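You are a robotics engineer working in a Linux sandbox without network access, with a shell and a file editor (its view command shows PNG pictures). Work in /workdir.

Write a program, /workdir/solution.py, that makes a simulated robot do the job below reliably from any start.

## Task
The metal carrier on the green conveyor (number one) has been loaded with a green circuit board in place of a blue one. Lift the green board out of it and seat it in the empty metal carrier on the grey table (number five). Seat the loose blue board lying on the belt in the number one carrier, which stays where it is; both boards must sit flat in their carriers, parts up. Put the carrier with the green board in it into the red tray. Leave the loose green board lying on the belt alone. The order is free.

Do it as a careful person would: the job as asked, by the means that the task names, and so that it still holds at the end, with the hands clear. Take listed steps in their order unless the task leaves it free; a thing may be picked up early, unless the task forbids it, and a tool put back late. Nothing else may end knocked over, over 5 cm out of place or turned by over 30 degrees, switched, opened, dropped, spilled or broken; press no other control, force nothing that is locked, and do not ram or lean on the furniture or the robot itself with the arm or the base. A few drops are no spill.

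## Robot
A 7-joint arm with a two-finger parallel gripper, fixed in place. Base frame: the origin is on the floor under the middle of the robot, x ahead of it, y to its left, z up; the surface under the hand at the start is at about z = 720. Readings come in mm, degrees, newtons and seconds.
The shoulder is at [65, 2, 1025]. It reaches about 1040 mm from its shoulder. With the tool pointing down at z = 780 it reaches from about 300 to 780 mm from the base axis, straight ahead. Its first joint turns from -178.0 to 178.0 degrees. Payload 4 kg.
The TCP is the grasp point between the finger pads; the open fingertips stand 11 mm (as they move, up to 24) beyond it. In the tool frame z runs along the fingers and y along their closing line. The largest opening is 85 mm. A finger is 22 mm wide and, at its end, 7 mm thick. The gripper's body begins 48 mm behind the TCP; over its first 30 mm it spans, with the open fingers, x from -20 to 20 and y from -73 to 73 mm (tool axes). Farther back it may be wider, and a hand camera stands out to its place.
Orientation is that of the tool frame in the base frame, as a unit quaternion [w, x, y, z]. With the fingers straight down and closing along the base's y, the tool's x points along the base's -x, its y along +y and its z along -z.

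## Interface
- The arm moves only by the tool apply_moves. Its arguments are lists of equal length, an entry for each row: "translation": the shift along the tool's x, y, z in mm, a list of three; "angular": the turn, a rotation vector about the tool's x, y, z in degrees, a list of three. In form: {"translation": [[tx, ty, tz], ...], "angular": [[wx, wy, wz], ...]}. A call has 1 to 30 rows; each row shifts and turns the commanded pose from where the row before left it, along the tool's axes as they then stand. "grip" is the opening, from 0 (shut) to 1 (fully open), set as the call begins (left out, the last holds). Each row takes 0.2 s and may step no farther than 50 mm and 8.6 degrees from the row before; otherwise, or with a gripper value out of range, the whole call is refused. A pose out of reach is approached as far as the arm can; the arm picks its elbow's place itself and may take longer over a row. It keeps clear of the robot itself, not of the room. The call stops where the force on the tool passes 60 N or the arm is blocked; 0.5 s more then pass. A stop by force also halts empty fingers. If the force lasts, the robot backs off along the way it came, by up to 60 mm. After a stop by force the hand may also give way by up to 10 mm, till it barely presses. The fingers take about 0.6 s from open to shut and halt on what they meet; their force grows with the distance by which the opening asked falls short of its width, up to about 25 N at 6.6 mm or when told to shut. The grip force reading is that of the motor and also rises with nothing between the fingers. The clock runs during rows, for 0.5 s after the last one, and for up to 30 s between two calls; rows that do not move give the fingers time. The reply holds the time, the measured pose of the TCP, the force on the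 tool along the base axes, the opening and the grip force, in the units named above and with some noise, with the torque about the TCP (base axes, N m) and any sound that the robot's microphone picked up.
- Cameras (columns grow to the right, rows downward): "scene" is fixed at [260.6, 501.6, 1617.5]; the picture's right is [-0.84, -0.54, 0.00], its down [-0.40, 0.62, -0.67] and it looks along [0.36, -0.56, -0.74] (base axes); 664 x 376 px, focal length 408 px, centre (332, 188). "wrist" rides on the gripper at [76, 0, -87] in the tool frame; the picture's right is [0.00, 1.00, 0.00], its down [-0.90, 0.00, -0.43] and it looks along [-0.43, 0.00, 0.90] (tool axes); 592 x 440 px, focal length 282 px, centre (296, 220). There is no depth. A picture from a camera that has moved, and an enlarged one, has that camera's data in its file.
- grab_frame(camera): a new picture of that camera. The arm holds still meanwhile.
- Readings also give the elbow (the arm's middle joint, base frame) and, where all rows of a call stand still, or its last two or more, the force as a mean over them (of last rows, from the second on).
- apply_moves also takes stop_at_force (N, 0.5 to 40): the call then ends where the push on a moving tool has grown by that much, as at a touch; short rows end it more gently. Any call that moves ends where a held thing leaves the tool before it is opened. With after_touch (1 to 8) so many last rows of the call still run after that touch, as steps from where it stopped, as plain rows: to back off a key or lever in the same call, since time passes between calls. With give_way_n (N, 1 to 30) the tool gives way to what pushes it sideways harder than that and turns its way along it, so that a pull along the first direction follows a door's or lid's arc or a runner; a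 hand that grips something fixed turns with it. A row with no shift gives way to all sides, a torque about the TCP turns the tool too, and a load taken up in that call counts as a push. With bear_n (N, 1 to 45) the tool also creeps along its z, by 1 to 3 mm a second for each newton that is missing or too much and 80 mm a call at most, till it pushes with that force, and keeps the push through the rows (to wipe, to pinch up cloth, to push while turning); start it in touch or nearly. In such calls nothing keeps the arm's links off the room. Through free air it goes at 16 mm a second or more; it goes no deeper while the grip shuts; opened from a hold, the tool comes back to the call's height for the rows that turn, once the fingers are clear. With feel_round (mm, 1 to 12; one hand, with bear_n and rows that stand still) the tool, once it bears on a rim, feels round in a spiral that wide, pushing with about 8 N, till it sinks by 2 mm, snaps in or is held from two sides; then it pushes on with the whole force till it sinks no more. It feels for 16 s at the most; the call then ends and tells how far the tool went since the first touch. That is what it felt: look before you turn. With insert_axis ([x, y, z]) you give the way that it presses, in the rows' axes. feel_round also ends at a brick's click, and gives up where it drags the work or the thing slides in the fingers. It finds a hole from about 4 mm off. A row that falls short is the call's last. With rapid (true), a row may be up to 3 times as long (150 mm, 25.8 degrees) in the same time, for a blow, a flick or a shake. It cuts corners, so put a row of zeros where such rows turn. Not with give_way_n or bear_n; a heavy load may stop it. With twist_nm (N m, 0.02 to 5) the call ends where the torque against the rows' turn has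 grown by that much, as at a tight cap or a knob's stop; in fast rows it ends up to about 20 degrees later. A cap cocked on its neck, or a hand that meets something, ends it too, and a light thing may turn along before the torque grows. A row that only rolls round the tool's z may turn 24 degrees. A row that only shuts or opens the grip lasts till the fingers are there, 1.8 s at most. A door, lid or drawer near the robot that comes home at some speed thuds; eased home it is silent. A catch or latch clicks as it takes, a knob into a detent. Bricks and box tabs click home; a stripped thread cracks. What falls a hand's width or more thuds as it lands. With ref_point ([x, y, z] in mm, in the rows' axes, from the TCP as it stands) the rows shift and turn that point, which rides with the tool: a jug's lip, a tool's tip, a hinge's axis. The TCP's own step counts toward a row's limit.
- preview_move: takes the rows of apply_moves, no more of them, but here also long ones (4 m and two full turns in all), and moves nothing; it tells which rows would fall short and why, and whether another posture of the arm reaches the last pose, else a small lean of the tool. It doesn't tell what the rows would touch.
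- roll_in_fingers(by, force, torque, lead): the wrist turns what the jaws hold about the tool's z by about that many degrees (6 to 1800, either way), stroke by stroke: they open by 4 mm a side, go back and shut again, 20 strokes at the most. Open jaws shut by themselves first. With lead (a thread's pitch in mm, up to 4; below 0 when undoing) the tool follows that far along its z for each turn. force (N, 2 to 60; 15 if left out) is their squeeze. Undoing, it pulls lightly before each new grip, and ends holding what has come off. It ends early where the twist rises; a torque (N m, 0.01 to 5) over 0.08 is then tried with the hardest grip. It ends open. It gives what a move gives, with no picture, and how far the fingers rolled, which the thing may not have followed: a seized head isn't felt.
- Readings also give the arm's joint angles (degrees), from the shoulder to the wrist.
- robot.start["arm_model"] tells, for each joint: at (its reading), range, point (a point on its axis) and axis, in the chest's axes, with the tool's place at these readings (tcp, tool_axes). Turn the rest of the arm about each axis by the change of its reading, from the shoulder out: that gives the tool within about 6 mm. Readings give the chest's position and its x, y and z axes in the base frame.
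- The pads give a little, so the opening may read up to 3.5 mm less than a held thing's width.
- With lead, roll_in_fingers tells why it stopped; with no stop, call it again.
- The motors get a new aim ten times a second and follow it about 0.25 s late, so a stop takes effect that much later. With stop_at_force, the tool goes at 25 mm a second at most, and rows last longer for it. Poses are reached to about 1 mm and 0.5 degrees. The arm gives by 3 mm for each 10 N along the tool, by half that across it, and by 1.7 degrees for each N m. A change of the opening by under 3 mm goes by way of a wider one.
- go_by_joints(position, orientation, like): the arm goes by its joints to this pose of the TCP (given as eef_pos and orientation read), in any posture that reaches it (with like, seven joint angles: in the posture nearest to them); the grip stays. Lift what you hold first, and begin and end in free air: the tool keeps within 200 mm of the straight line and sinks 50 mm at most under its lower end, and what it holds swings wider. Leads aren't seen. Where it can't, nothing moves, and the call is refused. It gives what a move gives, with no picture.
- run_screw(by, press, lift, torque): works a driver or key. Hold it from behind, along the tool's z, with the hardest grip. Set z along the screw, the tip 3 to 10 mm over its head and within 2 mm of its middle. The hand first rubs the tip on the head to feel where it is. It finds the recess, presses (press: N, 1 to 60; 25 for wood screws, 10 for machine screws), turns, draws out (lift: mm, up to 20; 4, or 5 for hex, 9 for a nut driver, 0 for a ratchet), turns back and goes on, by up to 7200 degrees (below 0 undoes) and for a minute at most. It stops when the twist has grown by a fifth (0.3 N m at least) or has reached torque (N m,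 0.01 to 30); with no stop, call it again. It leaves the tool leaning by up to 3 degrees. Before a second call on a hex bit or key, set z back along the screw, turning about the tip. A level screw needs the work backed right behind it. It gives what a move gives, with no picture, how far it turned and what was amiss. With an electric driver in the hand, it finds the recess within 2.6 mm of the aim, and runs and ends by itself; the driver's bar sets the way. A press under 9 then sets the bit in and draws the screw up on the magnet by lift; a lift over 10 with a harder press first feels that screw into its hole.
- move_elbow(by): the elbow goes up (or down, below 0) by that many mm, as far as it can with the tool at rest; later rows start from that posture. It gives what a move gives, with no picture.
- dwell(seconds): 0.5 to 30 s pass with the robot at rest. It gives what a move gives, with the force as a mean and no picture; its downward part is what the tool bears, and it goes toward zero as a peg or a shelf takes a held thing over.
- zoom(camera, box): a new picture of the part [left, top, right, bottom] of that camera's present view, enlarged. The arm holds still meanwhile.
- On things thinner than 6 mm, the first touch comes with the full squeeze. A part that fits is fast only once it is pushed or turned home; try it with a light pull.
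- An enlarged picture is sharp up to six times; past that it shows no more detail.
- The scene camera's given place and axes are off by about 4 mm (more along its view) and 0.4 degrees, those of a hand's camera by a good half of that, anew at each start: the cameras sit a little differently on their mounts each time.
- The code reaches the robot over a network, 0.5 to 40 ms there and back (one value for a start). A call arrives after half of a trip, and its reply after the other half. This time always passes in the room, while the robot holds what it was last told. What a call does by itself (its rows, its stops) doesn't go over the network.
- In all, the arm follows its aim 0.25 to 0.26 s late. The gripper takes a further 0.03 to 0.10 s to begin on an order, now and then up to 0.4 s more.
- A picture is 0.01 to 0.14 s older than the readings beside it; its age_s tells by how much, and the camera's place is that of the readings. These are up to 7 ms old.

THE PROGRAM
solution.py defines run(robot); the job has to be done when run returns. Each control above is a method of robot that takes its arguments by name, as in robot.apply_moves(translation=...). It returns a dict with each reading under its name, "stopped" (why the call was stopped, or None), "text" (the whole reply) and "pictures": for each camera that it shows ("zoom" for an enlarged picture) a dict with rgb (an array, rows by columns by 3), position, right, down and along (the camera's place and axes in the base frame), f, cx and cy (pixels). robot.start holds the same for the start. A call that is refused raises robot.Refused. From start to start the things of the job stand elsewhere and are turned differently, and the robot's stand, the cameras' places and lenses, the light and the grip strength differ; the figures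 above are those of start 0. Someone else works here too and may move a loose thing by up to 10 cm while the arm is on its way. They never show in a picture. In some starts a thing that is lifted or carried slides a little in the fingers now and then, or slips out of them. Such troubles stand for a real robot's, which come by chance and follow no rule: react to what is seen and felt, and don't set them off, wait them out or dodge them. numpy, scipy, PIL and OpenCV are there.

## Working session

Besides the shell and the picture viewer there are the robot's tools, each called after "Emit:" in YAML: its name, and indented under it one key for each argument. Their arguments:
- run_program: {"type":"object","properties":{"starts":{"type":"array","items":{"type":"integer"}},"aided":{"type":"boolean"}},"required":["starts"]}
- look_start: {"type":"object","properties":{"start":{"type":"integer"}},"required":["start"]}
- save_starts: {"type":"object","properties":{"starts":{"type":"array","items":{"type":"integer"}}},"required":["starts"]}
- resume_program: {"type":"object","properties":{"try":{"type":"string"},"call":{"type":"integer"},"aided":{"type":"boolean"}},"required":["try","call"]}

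Start 0 reads:
clock: 0.0
eef_pos: [375.9, -16.7, 1145.3]
orientation: [0.0, 0.0, 1.0, 0.0]
contact_force: [0.8, 0.2, -0.1]
torque: [-0.01, -0.02, 0.02]
grip_width: 85.3
grip_force: 0.1
joint angles: [109.0, -33.8, 65.9, 89.5, 31.5, 103.5, 140.8]
elbow: [143.4, -211.9, 1377.8]
chest position: [-0.3, -0.2, 1024.8]
chest axes: [[1.0, -0.0002, 0.0], [0.0002, 1.0, 0.0], [0.0, 0.0, 1.0]]
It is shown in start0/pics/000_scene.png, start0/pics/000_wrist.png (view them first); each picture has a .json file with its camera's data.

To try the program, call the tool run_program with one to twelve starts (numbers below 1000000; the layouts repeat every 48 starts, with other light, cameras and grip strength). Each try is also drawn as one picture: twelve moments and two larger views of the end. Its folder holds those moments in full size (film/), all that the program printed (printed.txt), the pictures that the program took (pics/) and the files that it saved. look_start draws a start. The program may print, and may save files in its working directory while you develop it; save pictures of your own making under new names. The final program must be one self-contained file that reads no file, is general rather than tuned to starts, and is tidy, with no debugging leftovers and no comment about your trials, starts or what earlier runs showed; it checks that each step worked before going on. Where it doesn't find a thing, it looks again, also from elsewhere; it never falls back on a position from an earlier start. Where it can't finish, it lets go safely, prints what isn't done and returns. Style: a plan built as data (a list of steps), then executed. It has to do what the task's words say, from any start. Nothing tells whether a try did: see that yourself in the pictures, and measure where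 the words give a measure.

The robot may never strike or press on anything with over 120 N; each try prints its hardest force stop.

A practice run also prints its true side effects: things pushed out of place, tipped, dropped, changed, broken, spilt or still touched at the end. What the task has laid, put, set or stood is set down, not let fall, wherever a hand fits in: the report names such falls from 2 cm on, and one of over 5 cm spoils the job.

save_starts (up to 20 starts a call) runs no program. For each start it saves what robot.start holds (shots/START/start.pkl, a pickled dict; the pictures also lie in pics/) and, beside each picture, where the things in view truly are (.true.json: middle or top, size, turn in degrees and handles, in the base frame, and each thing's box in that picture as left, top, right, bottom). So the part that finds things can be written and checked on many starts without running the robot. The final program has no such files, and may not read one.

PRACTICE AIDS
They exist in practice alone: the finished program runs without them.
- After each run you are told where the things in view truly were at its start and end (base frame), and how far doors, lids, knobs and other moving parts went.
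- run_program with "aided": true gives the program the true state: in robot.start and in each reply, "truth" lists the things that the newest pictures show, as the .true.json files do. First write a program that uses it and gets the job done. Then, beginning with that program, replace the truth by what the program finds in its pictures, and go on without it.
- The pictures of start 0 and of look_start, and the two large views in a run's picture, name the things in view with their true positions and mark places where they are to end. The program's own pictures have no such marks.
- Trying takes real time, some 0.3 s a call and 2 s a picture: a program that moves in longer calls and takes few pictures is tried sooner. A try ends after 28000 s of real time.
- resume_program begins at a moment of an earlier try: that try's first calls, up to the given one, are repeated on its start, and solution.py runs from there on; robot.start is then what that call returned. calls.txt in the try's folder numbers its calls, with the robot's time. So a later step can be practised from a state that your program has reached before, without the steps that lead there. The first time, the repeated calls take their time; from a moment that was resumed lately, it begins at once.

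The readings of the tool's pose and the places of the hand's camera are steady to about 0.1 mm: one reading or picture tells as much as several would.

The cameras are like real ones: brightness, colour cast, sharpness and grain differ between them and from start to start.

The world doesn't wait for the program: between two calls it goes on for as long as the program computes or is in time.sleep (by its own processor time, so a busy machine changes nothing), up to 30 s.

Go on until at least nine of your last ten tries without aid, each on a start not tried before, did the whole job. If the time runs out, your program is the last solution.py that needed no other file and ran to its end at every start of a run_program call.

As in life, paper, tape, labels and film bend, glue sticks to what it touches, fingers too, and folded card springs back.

```bash
cd /workdir; ls -laR . | head -50; cat start0/pics/*.json; nproc; python3 -c "import cv2, scipy, numpy; print(cv2.__version__, scipy.__version__, numpy.__version__)"
```

```text
.:
total 16
drwxr-xr-x  4 agent agent 4096 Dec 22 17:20 .
drwxr-xr-x 22 root  root  4096 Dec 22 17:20 ..
drwxr-xr-x  2 agent agent 4096 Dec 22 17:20 pics
drwxr-xr-x  3 agent agent 4096 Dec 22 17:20 start0

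./pics:
total 8
drwxr-xr-x 2 agent agent 4096 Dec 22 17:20 .
drwxr-xr-x 4 agent agent 4096 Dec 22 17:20 ..

./start0:
total 12
drwxr-xr-x 3 agent agent 4096 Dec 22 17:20 .
drwxr-xr-x 4 agent agent 4096 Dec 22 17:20 ..
drwxr-xr-x 2 agent agent 4096 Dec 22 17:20 pics

./start0/pics:
total 772
drwxr-xr-x 2 agent agent   4096 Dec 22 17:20 .
drwxr-xr-x 3 agent agent   4096 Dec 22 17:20 ..
-rw-r--r-- 1 agent agent    196 Jan  1  1970 000_scene.json
-rw-r--r-- 1 agent agent 425108 Jan  1  1970 000_scene.png
-rw-r--r-- 1 agent agent    190 Jan  1  1970 000_wrist.json
-rw-r--r-- 1 agent agent 344280 Jan  1  1970 000_wrist.png
{"position": [260.6, 501.6, 1617.5], "right": [-0.8392, -0.5438, 0.0], "down": [-0.4045, 0.6242, -0.6684], "along": [0.3635, -0.561, -0.7438], "f": 408.5, "cx": 332.0, "cy": 188.0, "age_s": 0.117}{"position": [300.4, -16.7, 1232.6], "right": [0.0013, 1.0, -0.0006], "down": [0.903, -0.001, 0.4294], "along": [0.4294, -0.001, -0.903], "f": 282.1, "cx": 296.0, "cy": 220.0, "age_s": 0.13}2
4.12.0 1.16.1 2.3.5
```

View /workdir/start0/pics/000_scene.png

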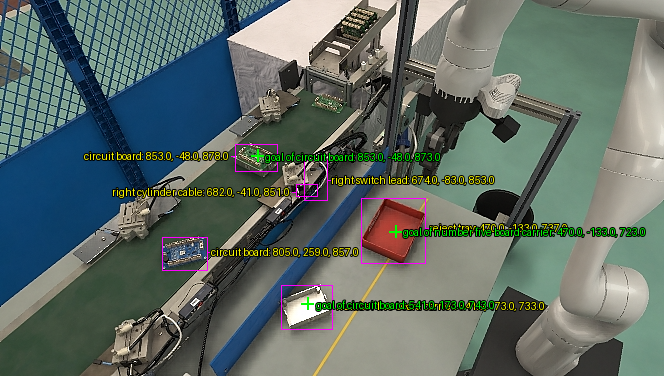

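View /workdir/start0/pics/000_wrist.png

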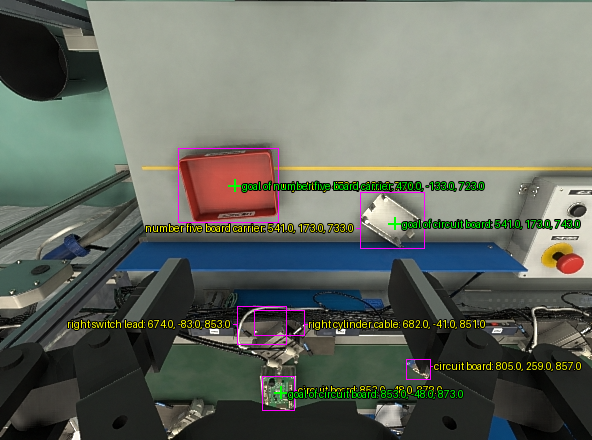

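Emit:
save_starts:
  starts: [0,1,2,3,4,5,6,7,8,9,10,11,12,13,14,15,16,17,18,19]

```text
shots/0: start.pkl, pics/000_scene.true.json, pics/000_wrist.true.json
shots/1: start.pkl, pics/000_scene.true.json, pics/000_wrist.true.json
shots/2: start.pkl, pics/000_scene.true.json, pics/000_wrist.true.json
shots/3: start.pkl, pics/000_scene.true.json, pics/000_wrist.true.json
shots/4: start.pkl, pics/000_scene.true.json, pics/000_wrist.true.json
shots/5: start.pkl, pics/000_scene.true.json, pics/000_wrist.true.json
shots/6: start.pkl, pics/000_scene.true.json, pics/000_wrist.true.json
shots/7: start.pkl, pics/000_scene.true.json, pics/000_wrist.true.json
shots/8: start.pkl, pics/000_scene.true.json, pics/000_wrist.true.json
shots/9: start.pkl, pics/000_scene.true.json, pics/000_wrist.true.json
shots/10: start.pkl, pics/000_scene.true.json, pics/000_wrist.true.json
shots/11: start.pkl, pics/000_scene.true.json, pics/000_wrist.true.json
shots/12: start.pkl, pics/000_scene.true.json, pics/000_wrist.true.json
shots/13: start.pkl, pics/000_scene.true.json, pics/000_wrist.true.json
shots/14: start.pkl, pics/000_scene.true.json, pics/000_wrist.true.json
shots/15: start.pkl, pics/000_scene.true.json, pics/000_wrist.true.json
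shots/16: start.pkl, pics/000_scene.true.json, pics/000_wrist.true.json
shots/17: start.pkl, pics/000_scene.true.json, pics/000_wrist.true.json
shots/18: start.pkl, pics/000_scene.true.json, pics/000_wrist.true.json
shots/19: start.pkl, pics/000_scene.true.json, pics/000_wrist.true.json
```

Emit:
look_start:
  start: 1

```text
clock: 0.0
eef_pos: [454.1, -73.2, 1101.0]
orientation: [0.0, 0.0, 1.0, 0.0]
contact_force: [-0.4, 0.4, 0.2]
torque: [0.03, -0.02, -0.03]
grip_width: 85.2
grip_force: 0.0
joint angles: [43.7, 31.7, 93.0, 84.5, -31.9, 96.3, -134.0]
elbow: [230.6, 146.4, 1381.3]
chest position: [-0.1, -0.0, 1024.8]
chest axes: [[1.0, -0.0002, 0.0], [0.0002, 1.0, 0.0], [0.0, 0.0, 1.0]]
pictures: runs/002_start1/pics/000_scene.png, runs/002_start1/pics/000_wrist.png
```

```bash
cd /workdir; cat shots/0/pics/000_scene.true.json; echo; cat shots/0/pics/000_wrist.true.json; echo; ls shots/0/pics; python3 -c "
import pickle
d=pickle.load(open('shots/0/start.pkl','rb'))
for k,v in d.items():
    if k!='pictures': print(k, v)
    else:
        for c,p in v.items(): print(c,{a:b for a,b in p.items() if a!='rgb'})
"
```

```text
{"time_s": 0.0, "things": [{"name": "circuit board", "centre": [853.0, -48.0, 878.0], "size": [62.0, 94.0, 13.0], "yaw": -90.0, "tilt": 0, "foot_top_z": [872.0, 885.0], "box": [235, 144, 277, 171]}, {"name": "seat of the number five carrier", "top": [541.0, 173.0, 743.0], "size": [64.0, 96.0], "yaw": -34.0}, {"name": "circuit board", "centre": [805.0, 259.0, 857.0], "size": [62.0, 94.0, 13.0], "yaw": 140.0, "tilt": 0, "foot_top_z": [850.0, 863.0], "box": [162, 237, 207, 270]}, {"name": "seat of the number one carrier", "top": [853.0, -48.0, 873.0], "size": [64.0, 96.0], "yaw": -90.0}, {"name": "number five board carrier", "centre": [541.0, 173.0, 733.0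], "size": [68.0, 100.0, 26.0], "yaw": -34.0, "tilt": 0, "foot_top_z": [720.0, 746.0], "box": [281, 285, 332, 329]}, {"name": "reject tray", "top": [470.0, -133.0, 723.0], "size": [148.0, 108.0], "yaw": -85.0}, {"name": "right switch lead", "centre": [674.0, -83.0, 853.0], "corners": [[696.0, -109.0, 893.0], [689.0, -34.0, 818.0], [689.0, -34.0, 818.0], [665.0, -105.0, 871.0]], "top_z": 893.0, "box": [304, 160, 327, 200]}, {"name": "right cylinder cable", "centre": [682.0, -41.0, 851.0], "corners": [[690.0, -9.0, 874.0], [673.0, -7.0, 873.0], [694.0, -97.0, 818.0], [694.0, -97.0, 818.0]], "top_z": 875.0, "box": [296, 184, 317, 196]}, {"name": "reject tray", "centre": [470.0, -133.0, 737.0], "size": [160.0, 120.0, 35.0], "yaw": -85.0, "tilt": 0, "foot_top_z": [720.0, 755.0], "box": [361, 198, 425, 263]}]}
{"time_s": 0.0, "things": [{"name": "circuit board", "centre": [853.0, -48.0, 878.0], "size": [62.0, 94.0, 13.0], "yaw": -90.0, "tilt": 0, "foot_top_z": [872.0, 885.0], "box": [262, 376, 294, 410]}, {"name": "seat of the number five carrier", "top": [541.0, 173.0, 743.0], "size": [64.0, 96.0], "yaw": -34.0}, {"name": "circuit board", "centre": [805.0, 259.0, 857.0], "size": [62.0, 94.0, 13.0], "yaw": 140.0, "tilt": 0, "foot_top_z": [850.0, 863.0], "box": [406, 359, 430, 379]}, {"name": "seat of the number one carrier", "top": [853.0, -48.0, 873.0], "size": [64.0, 96.0], "yaw": -90.0}, {"name": "number five board carrier", "centre": [541.0, 173.0, 733.0], "size": [68.0, 100.0, 26.0], "yaw": -34.0, "tilt": 0, "foot_top_z": [720.0, 746.0], "box": [360, 192, 424, 248]}, {"name": "reject tray", "top": [470.0, -133.0, 723.0], "size": [148.0, 108.0], "yaw": -85.0}, {"name": "right switch lead", "centre": [674.0, -83.0, 853.0], "corners": [[696.0, -109.0, 893.0], [689.0, -34.0,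 818.0], [689.0, -34.0, 818.0], [665.0, -105.0, 871.0]], "top_z": 893.0, "box": [237, 306, 286, 344]}, {"name": "right cylinder cable", "centre": [682.0, -41.0, 851.0], "corners": [[690.0, -9.0, 874.0], [673.0, -7.0, 873.0], [694.0, -97.0, 818.0], [694.0, -97.0, 818.0]], "top_z": 875.0, "box": [254, 310, 304, 335]}, {"name": "reject tray", "centre": [470.0, -133.0, 737.0], "size": [160.0, 120.0, 35.0], "yaw": -85.0, "tilt": 0, "foot_top_z": [720.0, 755.0], "box": [178, 148, 278, 222]}]}
000_scene.json
000_scene.png
000_scene.true.json
000_wrist.json
000_wrist.png
000_wrist.true.json
stopped None
text clock: 0.0
eef_pos: [375.9, -16.7, 1145.3]
orientation: [0.0, 0.0, 1.0, 0.0]
contact_force: [0.8, 0.2, -0.1]
torque: [-0.01, -0.02, 0.02]
grip_width: 85.3
grip_force: 0.1
joint angles: [109.0, -33.8, 65.9, 89.5, 31.5, 103.5, 140.8]
elbow: [143.4, -211.9, 1377.8]
chest position: [-0.3, -0.2, 1024.8]
chest axes: [[1.0, -0.0002, 0.0], [0.0002, 1.0, 0.0], [0.0, 0.0, 1.0]]
clock 0.0
eef_pos [375.9, -16.7, 1145.3]
orientation [0.0, 0.0, 1.0, 0.0]
contact_force [0.8, 0.2, -0.1]
torque [-0.01, -0.02, 0.02]
grip_width 85.3
grip_force 0.1
joint angles [109.0, -33.8, 65.9, 89.5, 31.5, 103.5, 140.8]
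elbow [143.4, -211.9, 1377.8]
chest position [-0.3, -0.2, 1024.8]
chest axes [[1.0, -0.0002, 0.0], [0.0002, 1.0, 0.0], [0.0, 0.0, 1.0]]
scene {'position': array([ 260.6,  501.6, 1617.5]), 'right': array([-0.8392, -0.5438,  0.    ]), 'down': array([-0.4045,  0.6242, -0.6684]), 'along': array([ 0.3635, -0.561 , -0.7438]), 'f': 408.5, 'cx': 332.0, 'cy': 188.0, 'age_s': 0.117}
wrist {'position': array([ 300.4,  -16.7, 1232.6]), 'right': array([ 1.3e-03,  1.0e+00, -6.0e-04]), 'down': array([ 0.903 , -0.001 ,  0.4294]), 'along': array([ 0.4294, -0.001 , -0.903 ]), 'f': 282.1, 'cx': 296.0, 'cy': 220.0, 'age_s': 0.13}
arm_model {'at': [108.99, -33.76, 65.87, 89.52, 31.46, 103.53, 140.81], 'range': [[-175.0, 175.0], [-126.0, 126.0], [-175.0, 175.0], [2.0, 145.0], [-175.0, 175.0], [-117.0, 117.0], [-175.0, 175.0]], 'point': [[60.0, 0.0, -128.4], [65.1, 1.7, 0.0], [109.1, -106.7, 174.9], [143.1, -213.6, 353.0], [296.2, -81.9, 405.1], [376.0, -16.7, 429.9], [375.9, -16.6, 262.5]], 'axis': [[0.0, 0.0, 1.0], [-0.9456, -0.3253, 0.0], [-0.1808, 0.5255, -0.8314], [-0.6334, 0.5844, 0.5071], [-0.7539, -0.6139, -0.2342], [-0.6314, 0.7755, -0.0002], [-0.0004, 0.0, 1.0]], 'slides': [False, False, False, False, False, False, False], 'tcp': [376.0, -16.6, 120.4], 'tool_axes': [[-1.0, 0.0006, -0.0004], [0.0006, 1.0, 0.0], [0.0004, 0.0, -1.0]]}
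```

View /workdir/runs/002_start1/pics/000_scene.png

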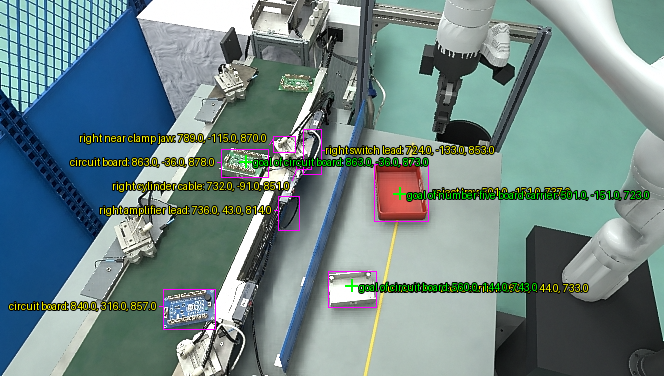

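Emit:
save_starts:
  starts: [20,21,22,23,24,25,26,27,28,29,30,31,32,33,34,35,36,37,38,39]

```text
shots/20: start.pkl, pics/000_scene.true.json, pics/000_wrist.true.json
shots/21: start.pkl, pics/000_scene.true.json, pics/000_wrist.true.json
shots/22: start.pkl, pics/000_scene.true.json, pics/000_wrist.true.json
shots/23: start.pkl, pics/000_scene.true.json, pics/000_wrist.true.json
shots/24: start.pkl, pics/000_scene.true.json, pics/000_wrist.true.json
shots/25: start.pkl, pics/000_scene.true.json, pics/000_wrist.true.json
shots/26: start.pkl, pics/000_scene.true.json, pics/000_wrist.true.json
shots/27: start.pkl, pics/000_scene.true.json, pics/000_wrist.true.json
shots/28: start.pkl, pics/000_scene.true.json, pics/000_wrist.true.json
shots/29: start.pkl, pics/000_scene.true.json, pics/000_wrist.true.json
shots/30: start.pkl, pics/000_scene.true.json, pics/000_wrist.true.json
shots/31: start.pkl, pics/000_scene.true.json, pics/000_wrist.true.json
shots/32: start.pkl, pics/000_scene.true.json, pics/000_wrist.true.json
shots/33: start.pkl, pics/000_scene.true.json, pics/000_wrist.true.json
shots/34: start.pkl, pics/000_scene.true.json, pics/000_wrist.true.json
shots/35: start.pkl, pics/000_scene.true.json, pics/000_wrist.true.json
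shots/36: start.pkl, pics/000_scene.true.json, pics/000_wrist.true.json
shots/37: start.pkl, pics/000_scene.true.json, pics/000_wrist.true.json
shots/38: start.pkl, pics/000_scene.true.json, pics/000_wrist.true.json
shots/39: start.pkl, pics/000_scene.true.json, pics/000_wrist.true.json
```

```bash
cd /workdir; cat > tab.py <<'E'
import json,pickle,glob,numpy as np
for s in sorted(int(p.split('/')[1]) for p in glob.glob('shots/*')):
    d=pickle.load(open(f'shots/{s}/start.pkl','rb'))
    th={}
    L=[]
    for c in ('scene','wrist'):
        for t in json.load(open(f'shots/{s}/pics/000_{c}.true.json'))['things']:
            k=(t['name'],tuple(t.get('centre',t.get('top'))))
            if k not in th: th[k]=t
    print(s,'eef',d['eef_pos'],d['orientation'],'cam',d['pictures']['scene']['position'],round(d['pictures']['scene']['f']),round(d['pictures']['wrist']['f']))
    print('   ',' | '.join(f"{k[0][:14]} {[int(x) for x in k[1]]} {t.get('yaw')}" for k,t in th.items() if 'yaw' in t and not (k[0]=='reject tray' and 'top' in t) and not k[0].startswith('seat of the number five')))
E
python3 tab.py
```

```text
0 eef [375.9, -16.7, 1145.3] [0.0, 0.0, 1.0, 0.0] cam [ 260.6  501.6 1617.5] 408 282
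    circuit board [853, -48, 878] -90.0 | circuit board [805, 259, 857] 140.0 | seat of the nu [853, -48, 873] -90.0 | number five bo [541, 173, 733] -34.0 | reject tray [470, -133, 737] -85.0
1 eef [454.1, -73.2, 1101.0] [0.0, 0.0, 1.0, 0.0] cam [ 490.9  565.6 1655.5] 442 282
    circuit board [863, -36, 878] -91.0 | circuit board [840, 316, 857] -64.0 | seat of the nu [863, -36, 873] -91.0 | number five bo [560, 144, 733] 111.0 | reject tray [501, -151, 737] 106.0
2 eef [408.4, -158.3, 1131.7] [0.0, 0.0, 1.0, 0.0] cam [1030.9 -435.1 1479.7] 490 282
    circuit board [853, 42, 878] -90.0 | circuit board [805, 357, 857] -161.0 | seat of the nu [853, 42, 873] -90.0 | number five bo [457, 80, 733] -53.0 | reject tray [459, -132, 737] 111.0
3 eef [477.9, 21.2, 1087.9] [0.001, 0.001, 1.0, 0.0] cam [ 863.4 -800.7 1930.3] 516 282
    circuit board [853, -158, 878] -90.0 | circuit board [879, 111, 857] -126.0 | seat of the nu [853, -158, 873] -90.0 | number five bo [474, -57, 733] 62.0
4 eef [358.2, -114.3, 1190.4] [0.0, 0.0, 1.0, 0.0] cam [ 583.6  705.2 1585.7] 414 282
    circuit board [853, 70, 878] -90.0 | circuit board [837, 334, 857] 151.0 | seat of the nu [853, 70, 873] -90.0 | number five bo [519, 169, 733] -32.0
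5 eef [426.2, -172.7, 1138.0] [0.0, 0.0, 1.0, 0.0] cam [ 897.6  535.8 1510.5] 402 282
    circuit board [853, -79, 878] -90.0 | circuit board [845, 191, 857] -144.0 | seat of the nu [853, -79, 873] -90.0 | number five bo [461, -28, 733] 154.0 | reject tray [466, -312, 737] 1.0
6 eef [420.9, 80.7, 1152.0] [0.0, 0.0, 1.0, 0.0] cam [1277.4 -182.  1493.1] 419 282
    circuit board [853, -154, 878] -90.0 | circuit board [847, 253, 857] 149.0 | seat of the nu [853, -154, 873] -90.0 | number five bo [446, -5, 733] -66.0
7 eef [422.6, 94.8, 1084.9] [0.001, 0.001, 1.0, 0.0] cam [ 293.6 -546.5 1544. ] 375 282
    circuit board [830, -135, 878] -90.0 | circuit board [825, 272, 857] -176.0 | seat of the nu [830, -135, 873] -90.0 | number five bo [476, -37, 733] -42.0
8 eef [298.5, -229.1, 1185.7] [0.0, 0.0, 1.0, 0.0] cam [ 331.2  490.3 1447.7] 406 282
    circuit board [853, -231, 878] -90.0 | circuit board [831, 90, 857] 154.0 | seat of the nu [853, -231, 873] -90.0 | number five bo [537, -13, 733] -126.0
9 eef [523.3, 146.3, 1092.1] [0.0, 0.0, 1.0, 0.0] cam [ 855.2  695.3 1390.6] 452 282
    circuit board [853, -31, 878] -90.0 | circuit board [848, 223, 857] 32.0 | seat of the nu [853, -31, 873] -90.0 | number five bo [501, 199, 733] -85.0
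10 eef [441.6, 242.0, 1064.0] [0.0, 0.0, 1.0, 0.0] cam [ 653.8  420.2 1653.4] 483 282
    circuit board [853, -105, 878] -90.0 | circuit board [853, 103, 857] -82.0 | seat of the nu [853, -105, 873] -90.0 | number five bo [552, -164, 733] -179.0
11 eef [430.7, -160.9, 1130.9] [0.0, 0.0, 1.0, 0.0] cam [1253.6 -420.7 1385.5] 516 282
    circuit board [612, -665, 878] -135.0 | circuit board [735, -460, 857] 40.0 | seat of the nu [612, -665, 873] -135.0 | number five bo [537, -185, 733] 149.0
12 eef [373.4, -285.9, 1156.8] [0.0, 0.0, 1.0, 0.0] cam [ 150.4  439.9 1559.2] 342 282
    circuit board [853, -99, 878] -90.0 | circuit board [808, 155, 857] 20.0 | seat of the nu [853, -99, 873] -90.0 | number five bo [455, 198, 733] 139.0
13 eef [331.4, 178.0, 1132.2] [0.0, 0.0, 1.0, 0.0] cam [ 658.5  864.  1441.5] 457 282
    circuit board [853, 15, 878] -90.0 | circuit board [818, 355, 857] 8.0 | seat of the nu [853, 15, 873] -90.0 | number five bo [516, 251, 733] -24.0
14 eef [376.5, 4.3, 1191.2] [0.0, 0.001, 1.0, 0.0] cam [ 911.3 -633.3 1661.3] 432 282
    circuit board [853, -169, 878] -90.0 | circuit board [826, 124, 857] -73.0 | seat of the nu [853, -169, 873] -90.0 | number five bo [488, -101, 733] 8.0
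15 eef [378.4, 332.7, 1120.8] [0.0, 0.0, 1.0, 0.0] cam [ 885.2  719.1 1414.7] 460 282
    circuit board [853, -4, 878] -90.0 | circuit board [825, 268, 857] -19.0 | seat of the nu [853, -4, 873] -90.0 | number five bo [449, 303, 733] -25.0
16 eef [351.3, 274.1, 1155.0] [0.0, 0.0, 1.0, 0.0] cam [  63.  -731.9 1675.1] 516 282
    circuit board [853, -13, 878] -90.0 | circuit board [829, 242, 857] -84.0 | seat of the nu [853, -13, 873] -90.0 | number five bo [523, 337, 733] 176.0
17 eef [482.0, 56.7, 1100.0] [0.0, 0.0, 1.0, 0.0] cam [ 647.4 -662.6 1642.2] 492 282
    circuit board [853, -208, 878] -90.0 | circuit board [878, 22, 857] 6.0 | seat of the nu [853, -208, 873] -90.0 | number five bo [462, -20, 733] 49.0
18 eef [351.5, -296.5, 1104.7] [0.0, 0.0, 1.0, 0.0] cam [1307.1 -227.5 1501.3] 493 282
    circuit board [853, -153, 878] -90.0 | circuit board [891, 138, 857] -93.0 | seat of the nu [853, -153, 873] -90.0 | number five bo [473, -49, 733] 160.0 | reject tray [449, -371, 737] 34.0
19 eef [371.0, -271.4, 1163.0] [0.0, 0.0, 1.0, 0.0] cam [ 160.  -788.6 1398.5] 393 282
    circuit board [853, -177, 878] -90.0 | circuit board [883, 107, 857] 8.0 | seat of the nu [853, -177, 873] -90.0 | number five bo [521, -91, 733] -56.0
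20 eef [275.4, 256.4, 1182.9] [0.0, 0.0, 1.0, 0.0] cam [ 614.7 -551.7 1602. ] 454 282
    circuit board [903, -23, 878] -90.0 | circuit board [869, 176, 857] 5.0 | seat of the nu [903, -23, 873] -90.0 | number five bo [508, 135, 733] 114.0
21 eef [376.0, -11.3, 1178.9] [0.0, 0.0, 1.0, 0.0] cam [1295.2 -101.8 1516.3] 428 282
    circuit board [853, -57, 878] -90.0 | circuit board [869, 237, 857] 156.0 | seat of the nu [853, -57, 873] -90.0 | number five bo [483, -93, 733] 7.0
22 eef [455.4, 62.0, 1102.4] [0.0, 0.0, 1.0, 0.0] cam [ 859.6  375.2 1616.5] 380 282
    circuit board [853, -240, 878] -90.0 | circuit board [891, 85, 857] 130.0 | seat of the nu [853, -240, 873] -90.0 | number five bo [474, -171, 733] -164.0
23 eef [360.2, 108.3, 1176.3] [0.0, 0.0, 1.0, 0.0] cam [ 583.2 -661.4 1505.1] 456 282
    circuit board [853, -149, 878] -90.0 | circuit board [817, -5, 857] 4.0 | seat of the nu [853, -149, 873] -90.0 | number five bo [487, 118, 733] -136.0
24 eef [451.3, 303.0, 1085.6] [0.001, 0.0, 1.0, 0.001] cam [1231.1  186.  1486.1] 423 282
    circuit board [853, -255, 878] -90.0 | circuit board [876, 115, 857] -79.0 | seat of the nu [853, -255, 873] -90.0 | number five bo [469, -56, 733] 119.0
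25 eef [369.3, -255.4, 1151.2] [0.0, 0.0, 1.0, 0.0] cam [1159.1   63.1 1557.3] 388 282
    circuit board [853, -84, 878] -90.0 | circuit board [792, 259, 857] -160.0 | seat of the nu [853, -84, 873] -90.0 | number five bo [468, 168, 733] 162.0
26 eef [390.5, 310.3, 1111.7] [0.0, 0.0, 1.0, 0.0] cam [ 297.4 -492.6 1613.1] 366 282
    circuit board [853, -154, 878] -90.0 | circuit board [850, 170, 857] 9.0 | seat of the nu [853, -154, 873] -90.0 | number five bo [526, -52, 733] 8.0
27 eef [373.2, 51.4, 1164.8] [0.0, 0.001, 1.0, 0.0] cam [ 799.9  503.5 1545. ] 425 282
    circuit board [853, -296, 878] -90.0 | circuit board [892, 84, 857] 56.0 | seat of the nu [853, -296, 873] -90.0 | number five bo [457, -15, 733] -49.0
28 eef [368.0, -79.8, 1145.4] [0.0, 0.0, 1.0, 0.0] cam [ 262.7  776.1 1388.6] 360 282
    circuit board [853, -65, 878] -90.0 | circuit board [849, 74, 857] 12.0 | seat of the nu [853, -65, 873] -90.0 | number five bo [485, 318, 733] 120.0
29 eef [373.2, 47.5, 1150.0] [0.0, 0.0, 1.0, 0.0] cam [ 551.   607.6 1633.7] 475 282
    circuit board [853, -3, 878] -90.0 | circuit board [800, 276, 857] 155.0 | seat of the nu [853, -3, 873] -90.0 | number five bo [505, 174, 733] -60.0 | reject tray [517, -16, 737] 78.0
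30 eef [367.6, 79.8, 1152.5] [0.0, 0.0, 1.0, 0.0] cam [ 728.4  594.9 1564.6] 516 282
    circuit board [853, -73, 878] -90.0 | circuit board [828, 34, 857] 74.0 | seat of the nu [853, -73, 873] -90.0 | number five bo [512, 159, 733] 20.0
31 eef [374.1, 39.7, 1143.3] [0.0, 0.0, 1.0, 0.0] cam [ 936.1 -741.  1485.7] 511 282
    circuit board [853, -175, 878] -90.0 | circuit board [878, 68, 857] 76.0 | seat of the nu [853, -175, 873] -90.0 | number five bo [482, 13, 734] 144.0
32 eef [424.5, 167.5, 1178.6] [0.0, 0.0, 1.0, 0.0] cam [ 785.9  595.7 1394.8] 432 282
    circuit board [853, -207, 878] -90.0 | circuit board [879, 107, 857] -127.0 | seat of the nu [853, -207, 873] -90.0 | number five bo [473, -3, 733] -22.0
33 eef [447.8, 104.5, 1111.6] [0.001, 0.001, 1.0, 0.001] cam [ 744.4 -654.6 1582.3] 457 282
    circuit board [853, -265, 878] -90.0 | circuit board [884, 119, 857] 90.0 | seat of the nu [853, -265, 873] -90.0 | number five bo [467, 115, 733] -86.0
34 eef [329.3, 181.9, 1168.4] [0.0, 0.0, 1.0, 0.0] cam [ 190.   501.9 1627.6] 388 282
    circuit board [903, 80, 878] -90.0 | circuit board [849, 267, 857] -162.0 | seat of the nu [903, 80, 873] -90.0 | number five bo [583, 325, 733] -34.0
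35 eef [428.7, -166.2, 1125.3] [0.0, 0.0, 1.0, 0.0] cam [ 600.2 -895.8 1876.8] 500 282
    circuit board [853, -87, 878] -90.0 | circuit board [816, 185, 857] 7.0 | seat of the nu [853, -87, 873] -90.0 | number five bo [524, -74, 733] -38.0 | reject tray [491, -333, 737] -74.0
36 eef [410.4, -207.7, 1141.2] [0.0, 0.0, 1.0, 0.0] cam [ 181.7  645.9 1398.8] 454 282
    circuit board [853, -35, 878] -90.0 | circuit board [863, 245, 857] -152.0 | seat of the nu [853, -35, 873] -90.0 | number five bo [498, 62, 733] 40.0 | reject tray [511, -195, 737] -180.0
37 eef [238.0, -291.5, 1146.7] [0.0, 0.0, 1.0, 0.0] cam [ 342.3 -955.4 1406. ] 365 282
    circuit board [853, -171, 878] -90.0 | circuit board [890, 80, 857] 51.0 | seat of the nu [853, -171, 873] -90.0 | number five bo [516, -186, 733] -145.0
38 eef [417.5, 192.8, 1101.3] [0.0, 0.0, 1.0, 0.0] cam [1146.5   82.4 1548.1] 394 282
    circuit board [853, -84, 878] -90.0 | circuit board [860, 109, 857] -143.0 | seat of the nu [853, -84, 873] -90.0 | number five bo [456, 42, 733] 73.0
39 eef [334.0, 173.6, 1190.4] [0.0, 0.0, 1.0, 0.0] cam [ 866.8  540.1 1598.9] 430 282
    circuit board [853, -46, 878] -90.0 | circuit board [806, 284, 857] -45.0 | seat of the nu [853, -46, 873] -90.0 | number five bo [502, 40, 733] 151.0
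```

```bash
cd /workdir; mkdir -p v; cat > mont.py <<'E'
import pickle,numpy as np,cv2,sys
def mont(ims,cols):
    h=max(i.shape[0] for i in ims);w=max(i.shape[1] for i in ims)
    rows=(len(ims)+cols-1)//cols
    M=np.zeros((rows*h,cols*w,3),np.uint8)
    for k,i in enumerate(ims): M[k//cols*h:k//cols*h+i.shape[0],k%cols*w:k%cols*w+i.shape[1]]=i
    return M
if __name__=='__main__':
  for c in ('scene','wrist'):
    for a in range(0,40,9):
        ims=[]
        for s in range(a,min(a+9,40)):
            im=pickle.load(open(f'shots/{s}/start.pkl','rb'))['pictures'][c]['rgb'][...,::-1].copy()
            cv2.putText(im,str(s),(5,25),0,0.9,(0,255,255),2)
            ims.append(im)
        cv2.imwrite(f'v/{c}{a}.png',mont(ims,3))
E
python3 mont.py
```

```text
(no output)
```

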